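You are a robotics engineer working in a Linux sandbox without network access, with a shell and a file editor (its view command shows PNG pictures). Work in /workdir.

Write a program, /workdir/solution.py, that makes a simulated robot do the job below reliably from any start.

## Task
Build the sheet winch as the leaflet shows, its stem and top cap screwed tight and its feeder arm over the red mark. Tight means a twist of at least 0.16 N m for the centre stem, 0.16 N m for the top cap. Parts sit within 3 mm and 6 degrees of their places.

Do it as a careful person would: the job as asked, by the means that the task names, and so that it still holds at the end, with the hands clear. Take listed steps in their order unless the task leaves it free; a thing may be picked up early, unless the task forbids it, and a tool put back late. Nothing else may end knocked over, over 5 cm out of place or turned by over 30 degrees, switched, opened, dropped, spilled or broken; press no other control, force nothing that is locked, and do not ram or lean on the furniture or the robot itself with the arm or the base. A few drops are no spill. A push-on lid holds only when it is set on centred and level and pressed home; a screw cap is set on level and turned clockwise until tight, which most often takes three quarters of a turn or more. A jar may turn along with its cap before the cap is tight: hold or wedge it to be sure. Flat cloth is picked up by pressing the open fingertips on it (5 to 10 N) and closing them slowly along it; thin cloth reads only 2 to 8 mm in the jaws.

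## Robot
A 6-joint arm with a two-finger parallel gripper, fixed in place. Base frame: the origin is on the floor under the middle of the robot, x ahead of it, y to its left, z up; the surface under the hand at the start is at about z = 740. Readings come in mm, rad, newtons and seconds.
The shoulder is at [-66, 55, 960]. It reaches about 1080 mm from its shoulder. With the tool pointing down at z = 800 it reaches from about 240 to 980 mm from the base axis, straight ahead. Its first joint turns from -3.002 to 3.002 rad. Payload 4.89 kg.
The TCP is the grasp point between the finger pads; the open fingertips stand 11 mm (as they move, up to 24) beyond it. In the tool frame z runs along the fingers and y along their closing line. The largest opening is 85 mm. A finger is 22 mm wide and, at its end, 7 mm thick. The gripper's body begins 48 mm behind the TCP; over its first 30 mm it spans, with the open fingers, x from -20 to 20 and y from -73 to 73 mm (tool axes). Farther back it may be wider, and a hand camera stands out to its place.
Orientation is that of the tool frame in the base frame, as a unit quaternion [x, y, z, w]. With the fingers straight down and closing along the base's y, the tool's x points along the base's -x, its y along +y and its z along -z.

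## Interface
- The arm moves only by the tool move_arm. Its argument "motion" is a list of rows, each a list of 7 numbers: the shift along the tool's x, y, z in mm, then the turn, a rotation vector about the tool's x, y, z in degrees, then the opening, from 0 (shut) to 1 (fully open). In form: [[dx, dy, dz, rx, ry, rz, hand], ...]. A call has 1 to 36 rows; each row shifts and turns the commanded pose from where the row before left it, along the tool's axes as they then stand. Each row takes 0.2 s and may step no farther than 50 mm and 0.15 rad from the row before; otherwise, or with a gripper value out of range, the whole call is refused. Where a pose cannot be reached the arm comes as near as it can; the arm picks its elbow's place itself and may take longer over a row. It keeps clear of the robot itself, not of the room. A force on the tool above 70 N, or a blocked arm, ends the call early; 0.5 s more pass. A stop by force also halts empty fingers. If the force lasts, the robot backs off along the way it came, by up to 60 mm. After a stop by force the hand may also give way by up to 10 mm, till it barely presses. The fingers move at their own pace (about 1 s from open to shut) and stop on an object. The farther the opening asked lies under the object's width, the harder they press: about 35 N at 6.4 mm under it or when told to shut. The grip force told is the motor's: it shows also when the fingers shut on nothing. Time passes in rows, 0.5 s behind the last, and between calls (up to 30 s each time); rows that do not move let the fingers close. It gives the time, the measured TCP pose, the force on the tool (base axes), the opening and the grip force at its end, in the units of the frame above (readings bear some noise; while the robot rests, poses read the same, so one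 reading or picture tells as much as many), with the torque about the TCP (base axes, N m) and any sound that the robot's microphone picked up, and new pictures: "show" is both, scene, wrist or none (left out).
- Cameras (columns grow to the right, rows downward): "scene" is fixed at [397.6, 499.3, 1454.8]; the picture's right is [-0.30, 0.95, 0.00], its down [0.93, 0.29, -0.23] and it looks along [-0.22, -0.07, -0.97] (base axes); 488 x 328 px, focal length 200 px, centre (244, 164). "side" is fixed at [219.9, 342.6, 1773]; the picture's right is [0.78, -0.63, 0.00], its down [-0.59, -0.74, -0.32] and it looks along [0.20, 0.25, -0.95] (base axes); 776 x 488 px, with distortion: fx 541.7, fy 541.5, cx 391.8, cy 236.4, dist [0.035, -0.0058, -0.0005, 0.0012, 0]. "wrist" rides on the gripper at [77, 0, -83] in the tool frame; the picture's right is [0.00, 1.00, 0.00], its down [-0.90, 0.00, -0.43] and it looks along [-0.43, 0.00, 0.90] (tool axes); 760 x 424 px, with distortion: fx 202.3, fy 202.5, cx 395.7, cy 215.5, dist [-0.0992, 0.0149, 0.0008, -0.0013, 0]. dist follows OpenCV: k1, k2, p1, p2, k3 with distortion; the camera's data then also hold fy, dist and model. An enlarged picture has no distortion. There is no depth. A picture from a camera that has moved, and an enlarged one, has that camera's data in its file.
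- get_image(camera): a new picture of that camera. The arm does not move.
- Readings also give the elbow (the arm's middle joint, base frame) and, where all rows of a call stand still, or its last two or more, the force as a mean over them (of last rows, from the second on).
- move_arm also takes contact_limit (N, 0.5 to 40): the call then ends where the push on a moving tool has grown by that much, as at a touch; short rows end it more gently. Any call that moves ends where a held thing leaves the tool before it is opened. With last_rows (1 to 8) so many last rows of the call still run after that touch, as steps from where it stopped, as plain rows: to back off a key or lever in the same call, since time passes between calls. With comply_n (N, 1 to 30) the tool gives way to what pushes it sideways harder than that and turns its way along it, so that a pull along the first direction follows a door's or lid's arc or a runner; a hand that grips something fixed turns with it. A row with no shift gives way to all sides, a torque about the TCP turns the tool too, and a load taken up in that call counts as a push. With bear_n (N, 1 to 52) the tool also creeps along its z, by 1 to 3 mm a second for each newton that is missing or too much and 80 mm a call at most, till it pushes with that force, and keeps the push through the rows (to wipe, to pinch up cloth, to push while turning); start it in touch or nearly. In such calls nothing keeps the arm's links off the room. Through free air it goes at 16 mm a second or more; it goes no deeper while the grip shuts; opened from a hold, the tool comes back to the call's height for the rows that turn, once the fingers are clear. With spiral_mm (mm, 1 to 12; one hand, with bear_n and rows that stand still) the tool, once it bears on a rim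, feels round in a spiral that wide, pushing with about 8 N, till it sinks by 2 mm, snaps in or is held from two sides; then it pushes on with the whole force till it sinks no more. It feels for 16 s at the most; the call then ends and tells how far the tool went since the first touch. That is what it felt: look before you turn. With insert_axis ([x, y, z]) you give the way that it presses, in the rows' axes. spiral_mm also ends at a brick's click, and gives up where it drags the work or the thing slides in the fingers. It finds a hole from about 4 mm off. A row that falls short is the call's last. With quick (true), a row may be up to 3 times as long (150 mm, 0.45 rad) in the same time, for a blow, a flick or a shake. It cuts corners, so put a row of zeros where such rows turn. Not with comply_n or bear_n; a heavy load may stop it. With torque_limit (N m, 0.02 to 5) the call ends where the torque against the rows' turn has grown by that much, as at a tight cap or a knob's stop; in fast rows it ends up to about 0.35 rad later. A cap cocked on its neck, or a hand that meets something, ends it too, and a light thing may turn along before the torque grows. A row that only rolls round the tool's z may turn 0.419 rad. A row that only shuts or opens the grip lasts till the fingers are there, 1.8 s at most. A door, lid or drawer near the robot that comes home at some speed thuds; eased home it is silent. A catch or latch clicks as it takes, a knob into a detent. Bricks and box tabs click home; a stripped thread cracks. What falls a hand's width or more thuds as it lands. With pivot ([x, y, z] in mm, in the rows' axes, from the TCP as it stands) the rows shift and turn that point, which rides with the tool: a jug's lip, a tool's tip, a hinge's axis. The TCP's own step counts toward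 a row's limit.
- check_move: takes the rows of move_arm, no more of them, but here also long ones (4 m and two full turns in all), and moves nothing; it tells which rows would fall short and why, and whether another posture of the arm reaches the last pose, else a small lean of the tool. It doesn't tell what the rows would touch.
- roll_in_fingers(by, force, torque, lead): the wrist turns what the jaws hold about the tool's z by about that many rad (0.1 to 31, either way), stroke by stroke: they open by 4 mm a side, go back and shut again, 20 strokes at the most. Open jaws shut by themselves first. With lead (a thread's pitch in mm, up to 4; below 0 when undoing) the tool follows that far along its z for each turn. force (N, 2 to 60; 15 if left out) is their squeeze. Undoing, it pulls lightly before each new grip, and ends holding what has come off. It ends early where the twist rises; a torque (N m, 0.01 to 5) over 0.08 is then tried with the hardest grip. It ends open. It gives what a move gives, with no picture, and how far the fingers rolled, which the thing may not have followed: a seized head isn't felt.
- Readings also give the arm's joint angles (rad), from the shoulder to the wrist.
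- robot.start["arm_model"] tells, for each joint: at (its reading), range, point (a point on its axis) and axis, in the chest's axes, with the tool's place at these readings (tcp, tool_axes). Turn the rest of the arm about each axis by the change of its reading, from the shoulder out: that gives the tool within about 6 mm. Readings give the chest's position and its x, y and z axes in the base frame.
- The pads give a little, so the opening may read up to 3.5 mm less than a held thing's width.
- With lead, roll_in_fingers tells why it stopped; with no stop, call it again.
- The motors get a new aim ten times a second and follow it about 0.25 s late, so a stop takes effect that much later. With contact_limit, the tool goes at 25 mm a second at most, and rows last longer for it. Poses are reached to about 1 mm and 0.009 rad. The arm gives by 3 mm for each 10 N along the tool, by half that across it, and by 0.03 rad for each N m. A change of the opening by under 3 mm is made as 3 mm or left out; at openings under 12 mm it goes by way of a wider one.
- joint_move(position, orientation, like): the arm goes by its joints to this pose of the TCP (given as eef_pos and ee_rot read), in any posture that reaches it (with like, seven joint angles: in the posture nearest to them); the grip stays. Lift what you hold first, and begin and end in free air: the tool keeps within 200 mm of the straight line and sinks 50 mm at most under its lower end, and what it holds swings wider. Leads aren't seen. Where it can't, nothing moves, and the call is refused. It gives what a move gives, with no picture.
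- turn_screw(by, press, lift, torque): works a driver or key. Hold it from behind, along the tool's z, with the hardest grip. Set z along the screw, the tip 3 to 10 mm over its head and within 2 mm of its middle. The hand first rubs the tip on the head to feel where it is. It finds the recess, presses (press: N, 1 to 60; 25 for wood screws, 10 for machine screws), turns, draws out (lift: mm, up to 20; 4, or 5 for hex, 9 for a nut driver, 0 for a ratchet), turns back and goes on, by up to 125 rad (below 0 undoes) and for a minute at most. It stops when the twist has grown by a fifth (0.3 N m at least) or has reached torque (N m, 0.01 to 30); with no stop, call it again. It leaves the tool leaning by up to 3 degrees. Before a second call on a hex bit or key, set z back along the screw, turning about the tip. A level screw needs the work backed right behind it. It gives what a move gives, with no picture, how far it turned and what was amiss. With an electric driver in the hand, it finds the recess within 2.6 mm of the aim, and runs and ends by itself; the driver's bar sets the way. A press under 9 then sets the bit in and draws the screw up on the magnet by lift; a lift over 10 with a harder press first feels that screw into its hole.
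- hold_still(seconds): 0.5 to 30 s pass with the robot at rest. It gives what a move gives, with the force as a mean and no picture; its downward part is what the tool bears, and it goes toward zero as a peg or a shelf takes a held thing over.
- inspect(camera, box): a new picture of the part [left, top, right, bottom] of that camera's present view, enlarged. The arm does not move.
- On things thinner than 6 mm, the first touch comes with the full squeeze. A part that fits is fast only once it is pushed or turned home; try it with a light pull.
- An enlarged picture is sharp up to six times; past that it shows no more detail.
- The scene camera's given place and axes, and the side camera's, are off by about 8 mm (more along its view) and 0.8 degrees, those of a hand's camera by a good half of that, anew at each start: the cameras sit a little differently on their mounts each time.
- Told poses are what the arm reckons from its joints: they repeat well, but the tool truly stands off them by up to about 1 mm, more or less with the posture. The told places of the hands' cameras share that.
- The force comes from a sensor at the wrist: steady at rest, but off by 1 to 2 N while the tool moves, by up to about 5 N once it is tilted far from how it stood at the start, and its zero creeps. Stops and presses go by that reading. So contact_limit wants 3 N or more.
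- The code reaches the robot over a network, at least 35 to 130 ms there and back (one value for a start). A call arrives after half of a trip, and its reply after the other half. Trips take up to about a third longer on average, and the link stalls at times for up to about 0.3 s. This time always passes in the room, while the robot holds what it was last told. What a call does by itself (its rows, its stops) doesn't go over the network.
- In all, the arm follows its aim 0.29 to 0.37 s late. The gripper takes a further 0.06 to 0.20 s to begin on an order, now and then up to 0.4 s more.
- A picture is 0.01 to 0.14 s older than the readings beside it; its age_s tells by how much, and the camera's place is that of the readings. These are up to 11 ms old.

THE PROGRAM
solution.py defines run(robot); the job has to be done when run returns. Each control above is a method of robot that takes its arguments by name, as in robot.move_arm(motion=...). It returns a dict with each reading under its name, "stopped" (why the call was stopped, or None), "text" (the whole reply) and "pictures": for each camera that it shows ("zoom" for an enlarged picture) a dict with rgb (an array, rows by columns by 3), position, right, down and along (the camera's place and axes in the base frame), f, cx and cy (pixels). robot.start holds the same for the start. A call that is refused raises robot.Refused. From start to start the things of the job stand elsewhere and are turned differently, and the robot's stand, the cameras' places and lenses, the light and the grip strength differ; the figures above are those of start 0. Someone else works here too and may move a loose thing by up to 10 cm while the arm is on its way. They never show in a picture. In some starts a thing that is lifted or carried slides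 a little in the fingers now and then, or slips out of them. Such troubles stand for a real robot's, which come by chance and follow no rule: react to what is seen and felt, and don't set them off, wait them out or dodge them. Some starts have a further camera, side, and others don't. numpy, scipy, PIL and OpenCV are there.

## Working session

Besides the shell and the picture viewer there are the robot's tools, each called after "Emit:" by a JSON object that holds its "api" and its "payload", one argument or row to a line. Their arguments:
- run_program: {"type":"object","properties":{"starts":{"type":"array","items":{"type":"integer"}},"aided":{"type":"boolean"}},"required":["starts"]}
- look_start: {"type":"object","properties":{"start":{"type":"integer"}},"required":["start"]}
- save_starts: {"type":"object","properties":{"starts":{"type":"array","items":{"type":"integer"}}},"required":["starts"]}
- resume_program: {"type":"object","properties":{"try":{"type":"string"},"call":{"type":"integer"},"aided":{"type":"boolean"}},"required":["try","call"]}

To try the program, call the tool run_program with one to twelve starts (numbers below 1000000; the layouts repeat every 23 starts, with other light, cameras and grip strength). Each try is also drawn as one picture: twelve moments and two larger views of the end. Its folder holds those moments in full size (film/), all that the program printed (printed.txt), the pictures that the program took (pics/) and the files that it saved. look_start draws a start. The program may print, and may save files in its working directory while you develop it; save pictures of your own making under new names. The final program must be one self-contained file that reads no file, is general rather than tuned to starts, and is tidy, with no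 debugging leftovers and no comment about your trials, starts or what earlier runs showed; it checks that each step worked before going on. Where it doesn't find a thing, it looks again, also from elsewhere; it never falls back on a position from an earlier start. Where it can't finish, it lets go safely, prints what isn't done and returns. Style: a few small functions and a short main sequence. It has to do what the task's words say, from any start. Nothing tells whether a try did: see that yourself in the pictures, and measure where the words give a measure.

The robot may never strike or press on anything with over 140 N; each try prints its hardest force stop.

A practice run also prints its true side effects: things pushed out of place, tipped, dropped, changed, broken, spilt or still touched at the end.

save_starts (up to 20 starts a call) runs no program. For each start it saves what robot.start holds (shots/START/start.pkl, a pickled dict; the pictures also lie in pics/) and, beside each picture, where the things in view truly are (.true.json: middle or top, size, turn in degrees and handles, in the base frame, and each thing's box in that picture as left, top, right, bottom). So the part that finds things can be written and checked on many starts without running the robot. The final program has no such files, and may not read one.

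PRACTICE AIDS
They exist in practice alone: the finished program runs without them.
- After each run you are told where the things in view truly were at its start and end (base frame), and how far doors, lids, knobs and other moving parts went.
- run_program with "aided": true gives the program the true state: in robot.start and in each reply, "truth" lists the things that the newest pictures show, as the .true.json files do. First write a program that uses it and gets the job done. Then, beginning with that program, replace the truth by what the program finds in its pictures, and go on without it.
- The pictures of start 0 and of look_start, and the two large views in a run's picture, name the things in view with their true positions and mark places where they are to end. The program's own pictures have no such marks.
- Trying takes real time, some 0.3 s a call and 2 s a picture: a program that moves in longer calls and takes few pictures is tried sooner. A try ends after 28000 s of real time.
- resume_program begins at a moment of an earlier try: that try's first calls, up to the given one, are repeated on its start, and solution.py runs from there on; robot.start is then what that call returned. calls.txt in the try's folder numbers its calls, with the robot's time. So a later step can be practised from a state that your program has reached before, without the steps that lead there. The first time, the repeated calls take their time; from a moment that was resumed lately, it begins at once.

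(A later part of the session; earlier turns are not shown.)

```bash
cd /workdir && cat src/e_bench.py src/f_plan.py
```

```text
# ---------------------------------------------------------------- what is on the bench

class Bench:
    """What is known of the bench: the base, the fixed things, the loose parts and the fitted ones."""

    def __init__(self, base, white):
        self.base, self.white = base, white
        self.loose, self.fitted = [], []
        self.outline, self.leaflet, self.blocks = None, None, np.zeros((0, 3))

    def seat(self, step):
        kind, offset, height = STEPS[step]
        return self.base @ pose([offset, 0, height], -np.pi / 2 * UP)

    def cloud(self, but=None):
        """Points over everything on the bench, but for one part and a block that it lies on."""
        blocks = self.blocks
        if but is not None and but[2, 3] > TABLE + 12:
            blocks = blocks[np.hypot(*(blocks - but[:3, 3]).T[:2]) > 36]
        clouds = [blocks, carry(self.base, DISC.cloud), carry(self.base, grid(-15 * UP, 80, 4).reshape(-1, 3))]
        clouds += [carry(frame, kind.cloud) for kind, frame in self.loose + self.fitted if frame is not but]
        if self.leaflet is not None:
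            sheet = grid(np.array([0, 210, 0]), 210, 8).reshape(-1, 3)
            clouds.append(carry(self.leaflet, sheet[sheet[:, 1] < 290]))
        return np.concatenate(clouds)

    def entry(self, kind, seat):
        """How far above its seat a part is just clear of what it goes on."""
        cloud = np.concatenate([carry(frame, part.cloud) for part, frame in [(DISC, self.base)] + self.fitted])
        return cloud[np.hypot(*(cloud - seat[:3, 3]).T[:2]) < kind.radius, 2].max() - seat[2, 3] + 4

    def map_fixed_things(self, views):
        """Finds the table's outline, the wooden blocks and the leaning leaflet."""
        points = carry(self.base, grid(-10 * UP, 660, 3))
        shown, colours = np.array([view.shows(points) for view in views]), [view.colours(points) for view in views]
        table, wood, paper = (np.array([is_colour(name, self.white, rgb) for rgb in colours]) & shown
                              for name in ("table", "wood", "white"))
        self.outline = cv2.convexHull(np.float32(points[largest_patch(table.any(0))][:, :2]))
        blocks = cv2.morphologyEx(np.uint8(wood.sum(0) > 0.6 * shown.sum(0)), cv2.MORPH_OPEN, np.ones((4, 4)))
        self.blocks = np.concatenate([points[blocks > 0] + lift * UP for lift in (-6, 2, 10)])
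        sheet = points[largest_patch(paper.any(0) & (np.hypot(*(points - self.base[:3, 3]).T[:2]).T > 125))]
        if len(sheet) > 3500:
            self.leaflet = leaning_sheet(sheet, self.base)

    def on_table(self, point, margin=0):
        return cv2.pointPolygonTest(self.outline, point[:2].tolist(), True) > margin

    def behind_leaflet(self, point, eye):
        if self.leaflet is None:
            return False
        point, eye = carry(np.linalg.inv(self.leaflet), np.array([point, eye]))
        crossing = eye + (point - eye) * eye[2] / (eye[2] - point[2])
        return point[2] < 5 and abs(crossing[0]) < 215 and crossing[1] > 0

    def is_colour(self, name):
        return lambda rgb: is_colour(name, self.white, rgb)

    def score(self, kind, frame, view):
        """Fits a part near a pose. Gives how well edges and colour agree, and the fitted pose."""
        swing = 0.08 * (frame[2, 2] < 0.999)
        fits = [refine(kind, frame @ pose(slide * UP), [view], [2, 2, 2, swing, swing, 2 * swing],
                       (4, 3, 2, 1, 1, 0.5) if swing else (2, 1, 1, 0.5))
                for slide in ((0, -6, 6, -12, 12) if frame[2, 2] < 0.7 else (0,))]
        frame, share = max(fits, key=lambda fit: fit[1])
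        return share * self.colour_share(kind, frame, [view]) ** 2, frame

    def colour_share(self, kind, frame, views):
        """The share of the part's upper side that has the right colour in the pictures."""
        right = []
        for view in views:
            lit = kind.lit(frame, view.eye)
            spots = carry(frame, kind.skin)
            top, rest = (self.is_colour(colour)(view.colours(spots[None]))[0] for colour in (kind.colours[0], kind.colours[-1]))
            right.extend((np.where(np.arange(len(spots)) < len(kind.face), top, rest) & view.shows(spots))[lit][~view.hides(spots)[lit]])
        return sum(right) / max(len(right), 10)

    def sightings(self, kind, views):
        """Every likely pose of a kind of part that rests as usual, as (score, kind, pose)."""
        turns = [pose(turn=angle * UP) @ kind.rest for angle in np.radians(range(0, 360, 6 if kind.rest[2, 2] < 0.999 else 360))]
        patterns, found = [kind.pattern(turn) for turn in turns], []
        for view in views:
            for shift, which in match(view, patterns, self.is_colour(kind.colours[0]), 330, 1.25 if len(turns) == 1 else 2):
                frame = pose(shift) @ turns[which]
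                if self.on_table(kind.middle(frame)) and not self.behind_leaflet(kind.spots(frame).mean(0), view.eye):
                    score, frame = self.score(kind, frame, view)
                    found.append((score, kind, frame))
        return found

    def guesses(self, kind, views, place, resting):
        """Poses of a part that lies any way round near a place, the likeliest first."""
        cell, level = np.clip(kind.reach / 25, 1, 2), place[2] + 10
        feet = np.array([grid(place + lift * UP, 45, cell) for lift in range(-8, 24, 3)])
        plans = [Plan(view, view.onto(level, place + 8 * UP), 2 * kind.reach + 55, cell,
                      self.is_colour("grey" if len(kind.colours) > 1 else kind.colours[0])) for view in views]
        cells = [(view.onto(level, np.concatenate(feet)) - plan.points[0, 0])[..., :2] / cell for view, plan in zip(views, plans)]
        found = []
        for attitude in kind.attitudes(resting):
            frame, fit = pose(place + 8 * UP) @ attitude, np.zeros(feet.shape[:3], np.float32)
            for view, plan, lookup in zip(views, plans, cells):
                pieces, shares = kind.edges(frame, view.eye)
                pieces, spots = (view.onto(level, carry(frame, points)) - view.onto(level, place + 8 * UP)
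                                 for points in (pieces, kind.skin[kind.lit(frame, view.eye)]))
                if len(spots):
                    fit = fit + sample(plan.fit(pieces, shares, spots), lookup).reshape(feet.shape[:3])
            for row, column in peaks(fit.max(0), 0.1, 3):
                lift = fit[:, row, column].argmax()
                found.append((fit[lift, row, column], pose(feet[lift, row, column]) @ attitude))
        return [frame for _, frame in sorted(found, key=lambda guess: -guess[0])]

    def is_free(self, kind, frame):
        """Whether a part can lie there: not where another one is, nor at a bolt or a hole of the base."""
        if kind in (PIN, GEAR) and np.hypot(*(carry(self.base, BOLTS_AND_HOLES) - kind.middle(frame)).T[:2]).min() < 10:
            return False
        return not any(overlap((kind, frame), part) for part in self.loose + self.fitted)

    def search(self, kinds, views):
        """Adds the best sightings of these kinds to the loose parts. Gives the kinds that are still missing."""
        found = [sighting for kind in set(kinds)
                 for sighting in self.sightings(kind, views)
                 if sighting[0] > 0.3 and self.is_free(*sighting[1:])]
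        places, best = [], {}
        for score, *part in sorted(found, key=lambda sighting: -sighting[0]):
            if not any(overlap(part, place) for place in places):
                places.append(part)
            best.setdefault((part[0], [overlap(part, place) for place in places].index(True)), (score, tuple(part)))
        scores = np.array([[best.get((kind, place), [0])[0] for place in range(len(places))] for kind in kinds], ndmin=2)
        missing = list(kinds)
        for row, place in zip(*linear_sum_assignment(scores, maximize=True)):
            if scores[row, place]:
                missing.remove(kinds[row])
                self.loose.append(best[kinds[row], place][1])
        return missing

    def refresh(self, view):
        """Brings the loose parts in a picture up to date, and looks in it for those that have gone."""
        known, self.loose, gone = self.loose, [], []
        for kind, frame in known:
            if np.hypot(*(kind.middle(frame) - view.target)[:2]) < 110 and view.shows(kind.spots(frame)).all():
                score, frame = self.score(kind, frame, view)
                if score < 0.25:
                    gone.append(kind)
                    continue
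            self.loose.append((kind, frame))
        self.search(gone, [view])


def overlap(first, second):
    return np.hypot(*(first[0].middle(first[1]) - second[0].middle(second[1]))[:2]) < max(first[0].radius, second[0].radius)


def largest_patch(mask):
    _, labels, sizes, _ = cv2.connectedComponentsWithStats(cv2.morphologyEx(np.uint8(mask), cv2.MORPH_CLOSE, np.ones((3, 3))))
    return labels == 1 + np.argmax([*sizes[1:, 4], 0])


def leaning_sheet(points, base):
    """The leaflet's pose, from its outline on the table: origin in the middle of its lower edge, y up the sheet."""
    def front(angle):
        depth = points @ heading(angle)
        return points[depth < np.percentile(depth, 1) + 10]

    away = np.arctan2(*(points.mean(0) - base[:3, 3])[1::-1])
    angle = max(away + np.radians(np.arange(-50, 50, 0.5)), key=lambda each: len(front(each)))
    turn = pose(turn=(angle - np.pi / 2) * UP)
    edge = carry(np.linalg.inv(turn), front(angle))
    middle = [np.percentile(edge[:, 0], [1, 99]).mean(), np.percentile(edge[:, 1], 10), TABLE]
    return turn @ pose(middle, [np.radians(72), 0, 0])


# ---------------------------------------------------------------- planning

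def balls(tools, opening):
    """Balls that fill the hand and the forearm at these tool poses: middles and radii, 18 for the pads first."""
    side, tip = opening / 2, tip_depth(opening)
    finger = [(x, side + 3.6, tip - back, 3.6) for x in (-7.5, 0, 7.5) for back in (3.6, 10, 17)]
    finger += [(sign * x, side + out, tip - back, radius) for sign in (1, -1)
               for x, out, back, radius in ((6, 6, 28, 6.5), (11, 9, 43, 8), (6, 24, 51, 9))]
    finger += [(0, side / 2 + 43, tip - 68, 14), (0, 58, -78, 16), (0, 25, -68, 21)]
    hand = np.array([(x, sign * y, z, radius) for x, y, z, radius in finger for sign in (1, -1)]
                    + [(0, 0, -68, 21), (0, 0, -105, 42), (0, 0, -145, 45), (0, 0, -190, 48), (0, 0, -242, 62),
                       (77, 0, -88, 24), (55, 0, -105, 18)])
    wrist, link, across = linkage(tools)
    end = wrist - 100 * link - 134 * across
    inward = unit([60, 0, 960] - end)
    bend = np.arccos(np.clip(stretch(tools) / 817, 0, 1))[..., None]
    forearm = np.cos(bend) * inward + np.sin(bend) * unit(UP - inward[..., 2:] * inward)
    arm = np.stack([end + 134 * across, end + 67 * across, end, end + 90 * forearm, end + 180 * forearm], -2)
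    return np.concatenate([carry(tools, hand[:, :3]), arm], -2), np.r_[hand[:, 3], 58, 50, 58, 48, 48]


def room(tools, opening, cloud):
    """For each tool pose: the gap between the pads and the cloud, and that of the rest to the cloud or the table."""
    middles, radii = balls(tools, opening)
    tree = cKDTree(cloud, balanced_tree=False)
    gaps = np.stack([tree.query(middles[..., k, :], distance_upper_bound=radius + 20)[0] - radius
                     for k, radius in enumerate(radii)], -1).clip(max=20)
    return gaps[..., :18].min(-1), np.minimum(gaps, middles[..., 2] - radii - TABLE)[..., 18:].min(-1)


def lifted(tools, heights):
    return np.array([raised(tools, height) for height in heights])


def grasp_options(kind, frame, leans):
    """Tool poses that pinch a part with the pads level and just clear of the table, and how good each pinch is."""
    tip = tip_depth(kind.width)
    spins = np.array([pose(turn=np.radians(angle) * UP) for angle in range(0, 360, 5 if kind.keyed else 10)])
    tools, merits = [], []
    for lean in leans:
        offset = np.clip(lean / 3, -7, 7)
        pinch = pose(turn=[0, np.radians(180 + lean), 0]) @ pose([offset, 0, -tip])
        for slide in (0, 2, 4, -3, -6) if kind is not STEM else (0, 12, 24, -10):
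            height = kind.grip + slide + (11 - abs(offset)) * abs(np.sin(np.radians(lean)))
            tools.extend(frame @ spins @ raised(pinch, height))
            merits.extend([-0.4 * abs(lean) - 10 * (lean > 40) - 6 * abs(slide) / np.sqrt(kind.height)] * len(spins))
    tools = np.array(tools)
    corners = np.array([(x, y * (kind.width / 2 + 3), tip) for x in (-11, 11) for y in (-1, 1)])
    tools[:, 2, 3] += np.maximum(TABLE + 0.8 - carry(tools, corners)[..., 2].min(1), 0)
    x, _, z = carry(np.linalg.inv(tools) @ frame, np.arange(*kind.waist, 0.5)[:, None] * UP).T
    touch = 0.5 * ((abs(x) < 10.5) & (z < tip - 0.2) & (z > tip - 36)).sum(0)
    good = (touch >= 2.5) & (tools[:, 2, 2] < -0.6) & (abs(tools[:, 2, 1]) < 0.25) & reachable(lifted(tools, (0, 45))).all(0)
    return tools[good], (merits + np.minimum(touch, 8) - 20 * abs(tools[:, 2, 1]))[good]


def ranked_grasps(bench, kind, frame, leans):
    """The grasps of a part that leave room for the hand, best first, as (tool pose, opening)."""
    tools, merits = grasp_options(kind, frame, leans)
    others, ranked = bench.cloud(but=frame), []
    for margin in (14, 7) if len(tools) else ():
        opening = min(kind.width + margin, 85)
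        pads, rest = room(lifted(tools, (0, 4, 30, 70, 120)), opening, others)
        fits = (pads[0] > 0) & (rest.min(0) > 3) & (np.minimum(*room(tools, opening, carry(frame, kind.cloud))) > 0.5)
        worth = merits + 0.5 * margin + 3 * np.minimum(pads[1:].min(0), 7) + 0.6 * np.minimum(rest.min(0), 20)
        worth = worth - abs(roll(tools))
        ranked += [(worth[k], tools[k], opening) for k in np.flatnonzero(fits)]
    return [grasp[1:] for grasp in sorted(ranked, key=lambda grasp: -grasp[0])]


def plan_seating(bench, kind, seat, grasp, present_roll):
    """How a held part is best turned on its seat, and how far above it the hand has to let go; or None."""
    entry = bench.entry(kind, seat)
    frames = np.array([seat @ pose(turn=np.radians(angle) * UP) for angle in range(0, 360, 360 if kind.keyed else 15)])
    frames = frames[reachable(lifted(frames @ grasp, (0, entry + 20))).all(0)]
    if not len(frames):
        return None
    lifts = np.arange(0, entry + 20, 3)
    pads, rest = room(lifted(frames @ grasp, lifts), min(kind.width + 8, 85), bench.cloud())
    free = np.minimum.accumulate(((pads > -0.5) & (rest > 3))[::-1])[::-1]
    lowest, each = np.minimum((~free).sum(0), len(lifts) - 3), np.arange(len(frames))
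    worth = (2 * np.minimum(pads[lowest + 2, each], 8) + 0.3 * np.minimum(rest[lowest, each], 20) - lifts[lowest]
             - abs(roll(frames @ grasp) - present_roll) - 5 * (abs(roll(frames @ grasp)) > 2.6))
    best = worth.argmax()
    return (frames[best], lifts[lowest[best]]) if lifts[lowest[best]] < entry - 9 else None


def plan_grasp(bench, kind, frame, seat):
    """The best grasp from which the part can go on its seat; or None."""
    leans = (0, 10, -10, 20, -20, 30, -30) if frame[2, 2] > 0.7 else (45, -45, 49, -49, 52, -52)
    for tool, opening in ranked_grasps(bench, kind, frame, leans)[:40]:
        if plan_seating(bench, kind, seat, np.linalg.inv(frame) @ tool, roll(tool)):
            return tool, opening
    return None


def plan_laying(bench, kind, frame, grasp, seat):
    """A free place where a held part can be put down as it lay before, and taken again for its seat."""
    rest = min(kind.rests, key=lambda each: abs(each[2, 2] - frame[2, 2]) + 0.001 * each[2, 3])
    cloud = bench.cloud()
    spots = carry(bench.base, grid(-22 * UP, 280, 20).reshape(-1, 3))
    gaps = cKDTree(cloud[:, :2]).query(spots[:, :2])[0]
    spots = spots[np.argsort(np.hypot(*(spots - bench.base[:3, 3]).T[:2]) / 20 - np.minimum(gaps, 110))]
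    for spot in spots[:12]:
        for angle in np.radians(range(0, 360, 30)):
            place = pose(spot * [1, 1, 0], angle * UP) @ rest
            tool = place @ grasp
            if (reachable(lifted(tool, (0, 45))).all() and tool[2, 2] < -0.55
                    and min(room(tool, kind.width + 8, cloud)) > 5 and plan_grasp(bench, kind, place, seat)):
                return place
    raise Trouble(f"there is no free place to put the {kind.name} down")
```

```bash
cd /workdir && cat src/g_look.py src/h_work.py
```

```text
# ---------------------------------------------------------------- getting about and looking

CLEAR_HEIGHT = 920.0
SURVEY_HEIGHT = 1060.0


def travel(arm, bench, goal):
    """Goes up, across above all the parts, and down to the goal."""
    def top(tool, extra):
        middles, radii = balls(tool, arm.opening)
        lowest = (middles[:, 2] - radii).min()
        if arm.load:
            lowest = min(lowest, carry(tool @ np.linalg.inv(arm.load.grasp), arm.load.kind.cloud)[:, 2].min())
        return at_height(tool, tool[2, 3] + max(CLEAR_HEIGHT + extra - lowest, 0))

    for extra in (0, 50, 100):
        first, last = top(arm.aim, extra), top(goal, extra)
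        if room(np.array(path(first, last)), arm.opening, bench.cloud())[1].min() > 12:
            break
    arm.go(first, first, last, last, goal)


def find_disc(view, half, cell):
    """The middle of the base's brass disc in a picture; or None."""
    rim, daylight = circle(DISC.radius, TABLE + 22), np.array([185, 180, 170], np.float32)
    pattern = np.stack([rim[:-1], rim[1:]], 1), circle(45, TABLE + 22)
    for shift, _ in match(view, [pattern], lambda rgb: is_colour("brass", daylight, rgb), half, cell):
        return shift + (TABLE + 22) * UP
    return None


def find_base(arm):
    """Looks about for the base. Gives its rough pose, with the red mark toward -y."""
    arm.go(at_height(arm.aim, max(arm.aim[2, 3], SURVEY_HEIGHT)))
    start = arm.aim[:3, 3]
    for swing in (0, -0.6, 0.6, -1.2, 1.2):
        spot = carry(pose(turn=swing * UP), start[None])[0]
        arm.go(tool_pose(spot, -UP, 0))
        middle = find_disc(arm.look(spot * [1.25, 1.25, 0] + TABLE * UP, 500), 500, 2)
        if middle is None:
            continue
        arm.go(tool_pose([*middle[:2], SURVEY_HEIGHT], -UP, 0))
        view = arm.look(middle, 120)
        middle = find_disc(view, 120, 1)
        if middle is not None:
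            angles = np.radians(np.arange(360))
            colours = view.colours(middle - 15 * UP + heading(angles)[:, None] * np.c_[[62, 66, 70]]).mean(1) + 1
            redness = np.log(colours[:, 0] / colours[:, 1])
            marked = redness > np.median(redness) + 0.35
            if marked.sum() > 3:
                return pose(middle, (np.arctan2(*heading(angles[marked]).sum(0)[1::-1]) + np.pi / 2) * UP)
    raise Trouble("the winch's base was not found")


def calibrate(arm, base):
    """Views the base from several sides, and works out how the camera sits and where the base truly is."""
    views, marks = [], circle(45, 0)[::8]
    for aside, height, angle in ((-150, 1000, 0), (150, 1000, 0), (0, 980, 2.1), (0, 830, 2.1), (0, 830, 0),
                                 (0, 830, -2.1), (0, 980, -2.1), (0, 980, 0)):
        arm.go(tool_pose([*carry(base, np.array([[aside, 0, 0]]))[0, :2], height], -UP, angle))
        view = arm.look(base[:3, 3], 70)
        middle = find_disc(view, 90, 1)
        if middle is not None:
            views.append((view, pose(middle - base[:3, 3]) @ base))
    if len(views) < 5:
        raise Trouble("the winch's base could not be measured")

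    def base_at(state):
        return pose([*state[6:8], base[2, 3]], state[8] * UP)

    def misfit(state):
        arm.mount[:] = state[:6]
        errors = [view.project(carry(base_at(state), marks)) - pixels for (view, _), pixels in zip(views, seen)]
        return np.r_[np.ravel(errors), state[:6] / [5, 5, 5, 0.01, 0.01, 0.01]]

    state = np.r_[arm.mount, base[:2, 3], np.arctan2(base[1, 0], base[0, 0])]
    for _ in range(2):
        seen = [view.project(carry(refine(DISC, frame, [view], [2, 2, 8, 0, 0, 0.05], (3, 2, 2, 1, 1, 0.5, 0.5))[0], marks))
                for view, frame in views]
        state = least_squares(misfit, state, x_scale="jac", loss="soft_l1").x
        arm.mount[:] = state[:6]
        views = [(view, base_at(state)) for view, _ in views]
    plate = [view.colours(carry(frame, circle(70, -15))[None])[0] for view, frame in views]
    return Bench(base_at(state), np.median(np.concatenate(plate), 0))


def survey(arm, bench, kinds, shift=(0, 0, 0)):
    """Pictures the whole bench from above and finds these parts on it."""
    views = []
    for along in (475, 285, 95, -95, -285, -475):
        spot, near, far = carry(bench.base, np.array([[along - 77, 20, 0], [along, -130, -15], [along, 170, -15]]) + shift)
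        travel(arm, bench, facing([*spot[:2], SURVEY_HEIGHT], bench.base[:3, 0]))
        views += [arm.look(near, 175), arm.look(far, 175)]
    bench.loose = []
    bench.map_fixed_things(views)
    bench.search(bench.search(kinds, views), views, every_way=True)


def locate(arm, bench, step):
    """The pose of a part for this step, fresh from a picture of it and its neighbours."""
    kind = STEPS[step][0]
    for shift in (None, (0, 0, 0), (95, 70, 0), (-50, -90, 0)):
        if shift:
            survey(arm, bench, [later[0] for later in STEPS[step:]], shift)
        for _ in range(2):
            frames = [frame for other, frame in bench.loose if other is kind]
            if not frames:
                break
            middle = kind.middle(frames[0])
            far = np.hypot(middle[0] - 60, middle[1]) > 760
            travel(arm, bench, tool_pose([*middle[:2], middle[2] + 210], -UP, 1.5 * far))
            bench.refresh(arm.look(middle, 125))
            for other, frame in bench.loose:
                if other is kind and np.linalg.norm(kind.middle(frame) - middle) < 50:
                    return frame
    raise Trouble(f"the {kind.name} was not found")


# ---------------------------------------------------------------- handling the parts

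SQUEEZE = 12.0
TWIST = {STEM: 0.28, CAP: 0.22}


class Load:
    """A held part: its kind, the pose that it was taken from, and the tool's pose in its frame."""

    def __init__(self, kind, origin, grasp):
        self.kind, self.origin, self.grasp = kind, origin, grasp


def pick(arm, bench, kind, frame, tool, opening):
    """Takes a part with the planned grasp and lifts it."""
    arm.opening = opening
    travel(arm, bench, raised(tool, 40))
    view = arm.look(kind.spots(frame).mean(0), max(kind.radius, 65 * (frame[2, 2] < 0.7)) + 25)
    score, seen = bench.score(kind, frame, view)
    if score < 0.15 or np.linalg.norm(kind.middle(seen) - kind.middle(frame)) > 6:
        raise Trouble(f"the {kind.name} is not where it was")
    shift = pose(((seen - frame) @ np.linalg.inv(frame) @ tool)[:3, 3] * [1, 1, 0])
    tool = shift @ tool
    arm.settle(raised(tool, 25), 20 * UP)
    if arm.feel(-25 * UP, step=5):
        if arm.tool[2, 3] > tool[2, 3] + 4:
            raise Trouble(f"the fingers met something above the {kind.name}")
        arm.go(raised(arm.aim, 2))
    arm.grip(kind.width - SQUEEZE)
    if abs(arm.width - kind.width) > 3.5:
        arm.grip(opening)
        raise Trouble(f"the fingers did not close on the {kind.name}")
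    bench.loose = [part for part in bench.loose if part[1] is not frame]
    arm.load = Load(kind, frame, np.linalg.inv(shift @ frame) @ arm.tool)
    arm.go(raised(arm.aim, 35), step=12)


def regard(arm):
    """Measures in a picture how the held part sits in the fingers."""
    kind = arm.load.kind
    if not arm.holds():
        raise Trouble(f"the {kind.name} slipped out of the fingers")
    frame, pinch = arm.tool @ np.linalg.inv(arm.load.grasp), arm.tool @ pose((tip_depth(kind.width) - 4) * UP)
    view = arm.look(kind.middle(frame), max(kind.radius, kind.height / 2) + 15)
    starts = [pose(-slide * UP) @ pinch @ pose(turn=[0, pitch, 0]) @ np.linalg.inv(pinch) @ frame
              for slide in (0, 4, 8) for pitch in (0, -0.08, 0.08, -0.2, 0.2)]
    fits = [refine(kind, start, [view], [2, 0.3, 2, 0.005, 0.05, 0.1 * kind.keyed], axes=arm.tool[:3, :3]) for start in starts]
    frame, share = max(fits, key=lambda fit: fit[1] + 0.02 * (fit is fits[0]))
    if share > 0.2:
        arm.load.grasp = np.linalg.inv(frame) @ arm.tool


def release(arm):
    arm.grip(arm.load.kind.width + 8)
    arm.load = None


def lay_down(arm, bench, seat):
    """Puts the held part down on a free place."""
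    kind, grasp = arm.load.kind, arm.load.grasp
    place = plan_laying(bench, kind, arm.load.origin, grasp, seat)
    travel(arm, bench, raised(place @ grasp, 25))
    arm.feel(-35 * UP)
    release(arm)
    bench.loose.append((kind, place))


def set_on(arm, bench, seat):
    """Lowers the held part onto its seat, as far as the hand can follow it, and lets go."""
    kind = arm.load.kind
    entry, slack = bench.entry(kind, seat), 7.5 if kind in TWIST else 2.5
    frame, lift = plan_seating(bench, kind, seat, arm.load.grasp, roll(arm.aim)) or (None, 0)
    for aside in [np.zeros(3)] * 2 + list(1.3 * heading(np.radians([0, 120, 240, 60, 180, 300]))):
        if frame is None:
            break
        travel(arm, bench, raised(frame @ arm.load.grasp, entry + 15))
        regard(arm)
        frame, lift = plan_seating(bench, kind, seat, arm.load.grasp, roll(arm.aim)) or (None, 0)
        if frame is None:
            break
        tool = pose(aside) @ frame @ arm.load.grasp
        if np.linalg.norm(step_between(arm.aim, tool)[1]) > 0.15:
            travel(arm, bench, raised(tool, entry + 15))
        arm.settle(raised(tool, entry), np.linalg.inv(arm.load.grasp)[:3, 3])
        arm.feel((lift - entry - 2 * (lift == 0)) * UP, force=6, step=3)
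        if not arm.holds():
            raise Trouble(f"the {kind.name} slipped out of the fingers")
        if arm.tool[2, 3] < tool[2, 3] + lift + slack:
            return release(arm)
        arm.go(raised(tool, entry + 15), step=15)
    raise Trouble(f"the {kind.name} would not go on")


def screw(arm, bench, kind, seat):
    """Takes a threaded part from above and turns it tight."""
    height = (100 if kind is STEM else 9) + tip_depth(kind.width)
    tool = tool_pose(seat[:3, 3] + height * UP, -UP, 0)
    arm.opening = kind.width + 14
    travel(arm, bench, raised(tool, 45))
    arm.settle(raised(tool, 40), 20 * UP)
    if arm.feel(-40 * UP, step=5):
        raise Trouble(f"the fingers met the {kind.name}")
    for _ in range(4):
        stopped = arm.read(arm.robot.roll_in_fingers(by=20, force=20, torque=TWIST[kind], lead=1.5)) or ""
        arm.aim, arm.opening = arm.tool, min(arm.width, 85)
        if "torque asked" in stopped:
            return
    raise Trouble(f"the {kind.name} did not turn tight")


def check(arm, bench, kind, seat):
    """Looks at the seat from above and from aside. Gives how well a part fits there, and its pose."""
    middle = kind.spots(seat).mean(0)
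    above = tool_pose([*middle[:2], CLEAR_HEIGHT + 30], -UP, np.clip(roll(arm.aim), -2.5, 2.5))
    views = []
    for aside in (-77, 50):
        travel(arm, bench, above @ pose([aside, 0, 0]))
        views.append(arm.look(middle, kind.radius + 25))
    fits = [refine(kind, raised(seat, lift), views, [1, 1, 2, 0.02, 0.02, 0.2 * kind.keyed]) for lift in (0, 4, 8)]
    frame, share = max(fits, key=lambda fit: fit[1])
    return share * bench.colour_share(kind, frame, views[1]), frame


def fit_part(arm, bench, step):
    """Fetches the part of a step and fits it."""
    kind, seat = STEPS[step][0], bench.seat(step)
    frame = locate(arm, bench, step)
    plan = plan_grasp(bench, kind, frame, seat)
    if plan is None:
        grasps = ranked_grasps(bench, kind, frame, (-60, -75, -90, -105, -120) if frame[2, 2] < 0.7 else (0, -15, -30))
        if not grasps:
            raise Trouble(f"the hand can't get at the {kind.name}")
        pick(arm, bench, kind, frame, *grasps[0])
        raise Trouble(f"the {kind.name} has to be turned round first")
    pick(arm, bench, kind, frame, *plan)
    set_on(arm, bench, seat)
    if kind in TWIST:
        screw(arm, bench, kind, seat)
    score, frame = check(arm, bench, kind, seat)
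    if score < 0.12 or abs(frame[2, 3] - seat[2, 3]) > 3.5:
        raise Trouble(f"the {kind.name} is not on its seat")
    bench.fitted.append((kind, seat))


def run(robot):
    arm = Arm(robot)
    bench = calibrate(arm, find_base(arm))
    survey(arm, bench, [step[0] for step in STEPS])
    for step in range(len(STEPS)):
        for _ in range(5):
            try:
                if arm.load and arm.holds():
                    lay_down(arm, bench, bench.seat(step))
                elif arm.load:
                    release(arm)
                fit_part(arm, bench, step)
                break
            except Trouble as trouble:
                print(trouble)
                if "not found" in str(trouble):
                    return
        else:
            return
```

```bash
cd /workdir && for f in dev/dbg.py dev/off.py dev/mk.sh dev/e9.py dev/t21.py dev/p21.sh dev/show.py dev/t11.py; do echo "#### $f"; cat $f; done; ls runs data
```

```text
#### dev/dbg.py


# ======== debug harness
import time, pickle, functools, traceback
np.set_printoptions(suppress=True,precision=1,linewidth=220)
class DBG: t=0; truth={}; log=[]; tag=''; n=0; t0=time.time(); pics=0
def say(*a):
    with open('log.txt','a') as f: print(f'[{DBG.t:5.0f} {time.time()-DBG.t0:5.0f}]',*a,file=f)
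TN={'gear':'winch gear','bearing':'roller bearing','red spacer':'bearing spacer','drum':'ribbed drum'}
def tr(kind,F):
    m=carry(F,np.array([[10.3,0,-7]]))[0] if kind is FEEDER else kind.middle(F)
    L=[t for t in DBG.truth.get('last',[]) if t['name']==TN.get(kind.name,kind.name)]
    if not L: return ''
    t=min(L,key=lambda t:np.linalg.norm(m-t['centre'])); return f"true-est {np.array(t['centre'])-m} tilt {t['tilt']} yaw {t['yaw']} z {t['foot_top_z']}"
_read=Arm.read
def _r(self,reply):
    DBG.t=reply['time']; DBG.reply=reply; s=_read(self,reply)
    snd=[l for l in reply['text'].split('\n') if 'sound' in l or 'heard' in l]
    if s or snd: say('    stop:',(s or '').replace('the force on the tool changed by as much as was asked; the commanded pose now lies on the row\'s line, as far along as the tool got','touch')[:160],'F',self.force,'T',reply['wrist_torque'],'z',round(self.tool[2,3],1),'w',self.width,snd or '')
    return s
Arm.read=_r
_vi=View.__init__
def _i(self,picture,*a):
    _vi(self,picture,*a); self.pic={k:(cv2.imencode('.jpg',v[...,::-1],[1,97])[1] if k=='rgb' else v) for k,v in picture.items()}
View.__init__=_i
_look=Arm.look
def _l(self,point,span):
    v=_look(self,point,span); DBG.log.append(dict(tag=DBG.tag,t=DBG.t,pic=v.pic,tool=v.tool,target=np.array(point),mount=self.mount.copy(),truth=DBG.truth.get('last'))); DBG.view=v; return v
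Arm.look=_l
class Spy:
    def __init__(s,r): s.r=r; s.start=r.start; s.Refused=r.Refused
    def __getattr__(s,k):
        f=getattr(s.r,k)
        def g(**a):
            o=f(**a)
            if k=='inspect': DBG.truth['last']=o.get('truth') or []
            if k=='roll_in_fingers': say('    roll:',o['text'][o['text'].find('fingers rolled'):].replace('\n',' | '))
            return o
        return g
def wrap(name,after=None):
    f=globals()[name]
    def g(*a,**k):
        old=DBG.tag; DBG.tag=name
        try: r=f(*a,**k)
        finally: DBG.tag=old
        if after: after(r,*a,**k)
        return r
    globals()[name]=g
def lean(G): return round(float(np.degrees(np.arctan2(G[2,0],-G[2,2]))),1)
def note(kind,F): DBG.log[-1].setdefault('items',[]).append((kind.name,F))
wrap('find_base',lambda r,arm:say('base',r[:3,3]))
def _c(b,arm,base): DBG.bench=b; DBG.log[-1]['bench']=(b.base,b.white); say('calibrated',b.base[:3,3],round(np.degrees(np.arctan2(b.base[1,0],b.base[0,0])),2),arm.mount[:3],np.degrees(arm.mount[3:]).round(2).tolist())
wrap('calibrate',_c)
def _s(r,arm,b,kinds,*a):
    L=[k for k in kinds]
    for k,F in b.loose: L.remove(k); note(k,F)
    say('survey missing',[k.name for k in L],'leaflet',b.leaflet is not None)
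wrap('survey',_s)
def _lo(F,arm,b,step): k=STEPS[step][0]; say(f'== {step} {k.name} at',k.middle(F),'tilt',round(np.degrees(np.arccos(min(F[2,2],1)))),tr(k,F)); [note(k,F) for k,F in b.loose]
wrap('locate',_lo)
wrap('pick',lambda r,arm,b,k,F,tool,op:(say('  picked lean',lean(arm.load.grasp),'open',op,'w',arm.width,'roll',round(float(roll(tool)),2),'grasp',arm.load.grasp[:3,3],'score %.2f'%DBG.score[0],tr(k,DBG.score[1])),note(k,DBG.score[1])))
_sc=Bench.score
def _score(self,*a): DBG.score=_sc(self,*a); return DBG.score
Bench.score=_score
_rf=refine
def refine(*a,**k): r=_rf(*a,**k); DBG.shares.append(r[1]); return r
DBG.shares=[]
_regard=regard
def regard(arm):
    G0=arm.load.grasp; k=arm.load.kind; DBG.tag='regard'; _regard(arm); G=arm.load.grasp
    F=arm.tool@np.linalg.inv(G); note(k,F); d=np.linalg.inv(G)[:3,3]-np.linalg.inv(G0)[:3,3]
    say('  in hand: moved',d,'lean',lean(G),'share %.2f/%.2f'%(DBG.shares[-15],max(DBG.shares[-15:])),tr(k,F))
wrap('release',lambda r,arm:say('  released z',round(arm.tool[2,3],1),'F',arm.force))
_T=Trouble.__init__
def _ti(self,m): _T(self,m); say('!! TROUBLE',m)
Trouble.__init__=_ti
wrap('lay_down',lambda r,*a:say('  laid down'))
wrap('screw')
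def _ck(r,arm,b,k,seat):
    d=np.linalg.inv(seat)@r[1]; note(k,r[1]); say('  check %.2f'%r[0],d[:3,3],np.degrees(Rotation.from_matrix(d[:3,:3]).as_rotvec()),tr(k,seat))
wrap('check',_ck)
_run=run
def run(robot):
    DBG.t0=time.time()
    try: _run(Spy(robot))
    except BaseException: say(traceback.format_exc()); print(traceback.format_exc()[-300:])
    print('end',len(DBG.bench.fitted)); say('end',len(DBG.bench.fitted)); pickle.dump(DBG.log,open('log.pkl','wb'))
#### dev/off.py
import sys, glob, pickle, json, time
for f in sorted(glob.glob('/workdir/src/[a-y]_*.py')): exec(compile(open(f).read(), f, 'exec'))
np.set_printoptions(suppress=True,precision=2,linewidth=220)
from PIL import Image
def overlay(view, items, crop=None, scale=1):
    im=np.clip(view.rgb,0,255).astype(np.uint8).copy()
    im=cv2.resize(im,None,fx=scale,fy=scale,interpolation=cv2.INTER_CUBIC)
    for shape,frame in items:
        for e in view.project(carry(frame,shape.edges(frame,view.eye)[0]).mean(1)):
            cv2.circle(im,tuple(np.int32(((e+.5)*scale-.5)*16)),10,(0,255,0),-1,cv2.LINE_AA,4)
    if crop is not None:
        c=((view.project(np.array([crop[0]]))[0]+.5)*scale).astype(int); r=int(crop[1]*scale*view.focal/np.linalg.norm(view.eye-crop[0]))
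        im=cv2.getRectSubPix(im,(2*r,2*r),tuple(map(float,c))); im=cv2.resize(im,(crop[2],crop[2]),interpolation=cv2.INTER_AREA)
    return im
def sheet(ims,cols,name='/tmp/m1.png'):
    h=max(i.shape[0] for i in ims); w=max(i.shape[1] for i in ims); rows=-(-len(ims)//cols)
    out=np.zeros((rows*h,cols*w,3),np.uint8)
    for k,i in enumerate(ims): out[k//cols*h:k//cols*h+i.shape[0],k%cols*w:k%cols*w+i.shape[1]]=i
    Image.fromarray(out).save(name)
def label(im,t):
    im=np.ascontiguousarray(im); cv2.putText(im,t,(3,14),0,.45,(0,0,0),3); cv2.putText(im,t,(3,14),0,.45,(255,255,0),1); return im
def truths(n):
    T={}
    for f in glob.glob(f'/workdir/shots/{n}/pics/*.true.json'):
        for t in json.load(open(f))['things']: T[(t['name'],tuple(t['centre']))]=t
    return list(T.values())
def mkview(pic,tool,mount):
    p=dict(pic); p['rgb']=cv2.imdecode(p['rgb'],1); return View(p,mount,tool)
def load(n,tags=None):
    L=pickle.load(open(f'/workdir/data/s{n}.pkl','rb')); D={}; mount=np.zeros(6)
    try: mount[:]=pickle.load(open(f'/workdir/data/cal{n}.pkl','rb'))[1]
    except Exception: pass
    for tag,pic,tool,extra in L:
        if pic is None: D[tag]=extra
        elif tags is None or tag in tags:
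            v=mkview(pic,tool,mount); v.extra=extra; v.target=carry(D['frame'],np.array([[*extra,-15.]]))[0] if tag=='survey' else np.array(extra['centre'],float) if tag=='part' else D['frame'][:3,3] if 'frame' in D else None; D.setdefault(tag,[]).append(v)
    D['mount']=mount
    return D

NAME={'gear pin':PIN,'winch gear':GEAR,'centre stem':STEM,'main shaft':SHAFT,'drum washer':WASHER,'roller bearing':BEARING,'bearing spacer':SPACER,'ribbed drum':DRUM,'lower jaw':LOWER_JAW,'stripper ring':STRIPPER,'upper jaw':UPPER_JAW,'feeder arm':FEEDER,'top cap':CAP}
def tmid(kind,F): return carry(F,np.array([[10.3,0,-7]]))[0] if kind is FEEDER else kind.middle(F)
def bench_of(n):
    D=load(n,['survey','cal']); B=pickle.load(open(f'/workdir/data/cal{n}.pkl','rb'))[0]
    white=np.median(np.concatenate([v.colours(carry(B,circle(70,-15))[None])[0] for v in D['cal'][:3]]),0)
    return Bench(B,white),D
BY={k.name:k for k in NAME.values()}
def runlog(name):
    L=pickle.load(open(glob.glob(f'/workdir/runs/{name}*/log.pkl')[0],'rb'))
    return L
def vw(e):
    p=dict(e['pic']); p['rgb']=cv2.imdecode(p['rgb'],1)[...,::-1]; return View(p,e['mount'],e['tool'],e['target'])
def runbench(L):
    B,w=[e['bench'] for e in L if 'bench' in e][0]; return Bench(B,w)
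#### dev/mk.sh
cd /workdir; cat src/[a-y]_*.py dev/dbg.py $@ > solution.py; python -m py_compile solution.py && wc -l solution.py
#### dev/e9.py

def two_views(arm,bench,point,span):
    best=None
    for angle in (0,0.75,-0.75,1.5,-1.5,2.3,-2.3):
        above=tool_pose([*point[:2],CLEAR_HEIGHT+30],-UP,angle)
        tools=np.array([above@pose([a,0,0]) for a in (-77,50)])
        w=min(room(tools,arm.opening,bench.cloud())[1].min(),15)-max(stretch(tools).max()-FULL_STRETCH,0)-abs(angle)
        if best is None or w>best[0]: best=(w,tools)
    out=[]
    for t in best[1]:
        travel(arm,bench,tool_pose(t[:3,3],-UP,roll(t))); out.append(arm.look(point,span))
    return out
def alltruth(arm):
    return arm.robot.get_image(camera='scene')['truth']
def _run(robot):
    arm=Arm(robot); bench=calibrate(arm,find_base(arm)); survey(arm,bench,[s[0] for s in STEPS])
    rng=np.random.default_rng(int(bench.base[0,3]*100))
    for step in range(16):
        kind,seat=STEPS[step][0],bench.seat(step); bench.fitted=[(STEPS[k][0],bench.seat(k)) for k in range(step)]
        try:
            fr=[f for k,f in bench.loose if k is kind]
            if not fr: continue
            m=kind.middle(fr[0]); far=np.hypot(m[0]-60,m[1])>760
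            travel(arm,bench,tool_pose([*m[:2],m[2]+210],-UP,1.5*far))
            sc,frame=bench.score(kind,fr[0],arm.look(m,125))
            if sc<0.25: say('moved',kind.name); continue
            bench.loose=[(k,frame if f is fr[0] else f) for k,f in bench.loose]
            frame[2,3]=frame[2,3]-1 if kind.height<11 else frame[2,3]
            plan=plan_grasp(bench,kind,frame,seat)
            if plan is None: say('no plan',kind.name); continue
            pick(arm,bench,kind,frame,*plan)
            low=carry(arm.aim@np.linalg.inv(arm.load.grasp),kind.cloud)[:,2].min()
            top=at_height(arm.aim,arm.aim[2,3]+920-low); arm.go(top)
            goal=top[:3,3]+(np.r_[seat[:2,3],top[2,3]]-top[:3,3])*rng.uniform(0.1,1.0)
            tilt=rng.uniform(0,0.9)*(kind.height<100)
            along=unit(top[:3,2]*np.cos(tilt)+np.sin(tilt)*heading(np.array(np.arctan2(goal[1],goal[0])+rng.uniform(-1,1)))) if top[2,2]<-0.9 else top[:3,2]
            tools=path(top,tool_pose(goal,along,roll(top)))
            if len(tools)>3:
                steps=[step_between(a,b) for a,b in zip([arm.aim]+tools,tools)]
                rows=[[*s.tolist(),*np.degrees(t).tolist(),(arm.opening if i<len(steps)-3 else min(kind.width+15,85))/85] for i,(s,t) in enumerate(steps)]
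                arm.read(arm.robot.move_arm(motion=rows[:36])); arm.aim=arm.tool
            else: arm.go(tools[-1])
        except Exception as e: say('exc',repr(e))
        if arm.load:
            drop=arm.tool@np.linalg.inv(arm.load.grasp); arm.grip(min(kind.width+15,85)); arm.load=None
            arm.go(tool_pose([*arm.aim[:2,3],max(arm.aim[2,3],950)],-UP,0)); arm.robot.hold_still(seconds=3)
            DBG.tag='drop'; arm.look(np.r_[drop[:2,3],750],125)
            T=alltruth(arm); DBG.log[-1]['drop']=(kind.name,drop,T)
            say('dropped',kind.name,kind.middle(drop),[(t['centre'],t['tilt']) for t in T if t['name']==TN.get(kind.name,kind.name)])
    arm.opening=60; bench.fitted=[]
    DBG.tag='survey2'
    for along in (475, 285, 95, -95, -285, -475):
        spot, near, far = carry(bench.base, np.array([[along - 77, 20, 0], [along, -130, -15], [along, 170, -15]]))
        travel(arm, bench, facing([*spot[:2], SURVEY_HEIGHT], bench.base[:3, 0])); arm.look(near, 175); arm.look(far, 175)
    T={}
    for e in DBG.log[-12:]:
        for t in e['truth']: T[(t['name'],tuple(t['centre']))]=t
    names={TN.get(s[0].name,s[0].name):s[0] for s in STEPS}
    for t in T.values():
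        if t['name'] in names and t['centre'][2]>700:
            DBG.tag='close'; k=names[t['name']]
            try:
                two_views(arm,bench,np.array(t['centre'])+rng.uniform(-8,8,3),max(k.radius,k.height/2)+35)
                DBG.log[-1]['part']=t
            except Exception as e: say('exc',repr(e))
#### dev/t21.py
exec(open('dev/off.py').read())
D=pickle.load(open('data/close.pkl','rb'))
sel=sys.argv[1].split(','); ims=[]; out={}
for i,d in enumerate(D):
    t=d['truth']; k=NAME[t['name']]
    if not (k.name in sel or str(i) in sel or sel==['all'] or sel==[f'm{i%2}']): continue
    b=Bench(*d['bench']); V=[vw(e) for e in d['views']]; place=np.r_[V[0].target[:2],TABLE]
    t0=time.time(); R=[]
    for resting in (True,False):
        G=b.guesses(k,V,place,resting); t1=time.time()
        for j,g in enumerate(G[:12]):
            sw=0.15*(not resting)
            F,sh=refine(k,g,V,[3,3,3,sw,sw,.15],(3,2,2,1,1,.5,.5)); R.append((sh*b.colour_share(k,F,V)**2*(1.25 if resting else 1),sh,F,'RL'[not resting]+str(j)))
        if R and max(r[0] for r in R)>0.7: break
    R.sort(key=lambda r:-r[0])
    if not R: print(i,k.name,'none'); continue
    def err(F):
        tilt=np.degrees(np.arccos(F[2,2])); e=min(abs(tilt-t['tilt']),abs(180-tilt-t['tilt'])) if k.reversible else abs(tilt-t['tilt'])
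        return np.linalg.norm(tmid(k,F)-t['centre']),e
    ok=[err(r[2])[0]<4 and err(r[2])[1]<8 for r in R]
    bad=[r[0] for r,o in zip(R,ok) if not o]; good=[r[0] for r,o in zip(R,ok) if o]
    s,sh,F,n=R[0]; out[i]=(s,F,ok[0])
    print(i,k.name[-9:],t['tilt'],'OK ' if ok[0] else 'BAD',f'e{sh:.2f} {n} g{max(good+[0]):.2f} b{max(bad+[0]):.2f} err %.1f %.1f'%err(F),f'dz {tmid(k,F)[2]-t["centre"][2]:.1f} t{t1-t0:.0f} ',flush=True)
    for v in V: ims.append(label(overlay(v,[(k,F)],(np.array(t['centre'],float),k.reach+10,int(sys.argv[2]) if len(sys.argv)>2 else 250),2),f"{i} {s:.2f}"))
pickle.dump(out,open(f'/tmp/fit_{sel[0]}.pkl','wb'))
if len(ims)<40: sheet(ims,int(sys.argv[3]) if len(sys.argv)>3 else 6)
#### dev/p21.sh
export OMP_NUM_THREADS=1; python dev/t21.py m0 > /tmp/m0.txt 2>&1 & python dev/t21.py m1 > /tmp/m1.txt 2>&1; wait; cat /tmp/m0.txt /tmp/m1.txt | sort -k2,3 -s | cut -c1-130
#### dev/show.py
# show.py run t0 t1 [tag] [cols] [scale]
exec(open('dev/off.py').read())
L=runlog(sys.argv[1]); t0,t1=map(float,sys.argv[2:4]); tag=sys.argv[4] if len(sys.argv)>4 else ''
cols=int(sys.argv[5]) if len(sys.argv)>5 else 2; sc=float(sys.argv[6]) if len(sys.argv)>6 else 1
ims=[label(cv2.resize(overlay(vw(e),[(BY[k],F) for k,F in e.get('items',[])]),None,fx=sc,fy=sc,interpolation=cv2.INTER_AREA),f"{i} {e['tag']} {e['t']:.0f}") for i,e in enumerate(L) if t0<=e['t']<=t1 and tag in e['tag']]
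sheet(ims,cols); print(len(ims))
#### dev/t11.py
exec(open('dev/off.py').read())
ims=[]
for n in map(int,sys.argv[2:]):
    b,D=bench_of(n); V=D['survey']; t=time.time(); b.map_fixed_things(V); t1=time.time()
    allf=[]; so=b.sightings
    def rec(*a): r=so(*a); allf.extend(r); return r
    b.sightings=rec
    miss=b.search([s[0] for s in STEPS],V)
    def err(k,F): return min(np.linalg.norm(tmid(k,F)-t['centre']) for t in D['truth'] if NAME[t['name']] is k)
    print(n,'missing',[k.name for k in miss],'time',round(t1-t,1),round(time.time()-t1,1),'maxerr',max((round(err(k,F),1),k.name) for k,F in b.loose))
    good={}
    for s,k,F in allf:
        if err(k,F)<6:
            key=(k.name,min(range(16),key=lambda i:np.linalg.norm(tmid(k,F)-D['truth'][i]['centre']))); good[key]=max(good.get(key,0),s)
    print('   weakest',[(k[0],round(float(s),2)) for k,s in sorted(good.items(),key=lambda x:x[1])[:3]])
    print('   false',[(k.name,round(float(s),2),carry(np.linalg.inv(b.base),k.middle(F)[None])[0,:2].round().tolist()) for s,k,F in sorted(allf,key=lambda x:-x[0]) if err(k,F)>=6 and s>.3][:5])
    G=carry(b.base,grid(np.array([0,0,-22]),660,1.5)); acc=np.zeros(G.shape); w=np.zeros(G.shape[:2])
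    for v in V: m=v.shows(G); acc+=v.colours(G)*m[...,None]; w+=m
    im=(acc/np.maximum(w,1)[...,None]).astype(np.uint8)
    def dots(P,c):
        q=np.int32(carry(np.linalg.inv(b.base),P)[:,:2]/1.5+440); q=q[((q>=0)&(q<881)).all(1)]; im[q[:,1],q[:,0]]=c
    dots(b.cloud(),(255,0,255))
    for k,F in b.loose: dots(carry(F,k.cloud)[::3],(0,255,0))
    ims.append(label(im[::-1][100:700],str(n)))
sheet(ims,2,sys.argv[1])
data:
cal0.pkl
cal1.pkl
cal10.pkl
cal11.pkl
cal2.pkl
cal3.pkl
cal4.pkl
cal5.pkl
cal6.pkl
cal7.pkl
cal8.pkl
cal9.pkl
close.pkl
close_true.pkl
s0.pkl
s1.pkl
s10.pkl
s11.pkl
s2.pkl
s3.pkl
s4.pkl
s5.pkl
s6.pkl
s7.pkl
s8.pkl
s9.pkl
true_frames.pkl

runs:
002_start0
003_start0
004_start0
005_start0
006_start0
007_start0
008_start0
009_start0
010_start0
011_start0
011_start1
011_start3
012_start10
012_start11
012_start2
012_start4
012_start5
012_start6
012_start7
012_start8
012_start9
013_start0
014_start1
014_start10
014_start11
014_start2
014_start3
014_start4
014_start5
014_start6
014_start7
014_start8
014_start9
015_start0
015_start1
015_start10
015_start11
015_start2
015_start3
015_start4
015_start5
015_start7
015_start9
016_start0
016_start1
016_start2
016_start3
016_start4
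016_start5
016_start7
016_start9
```

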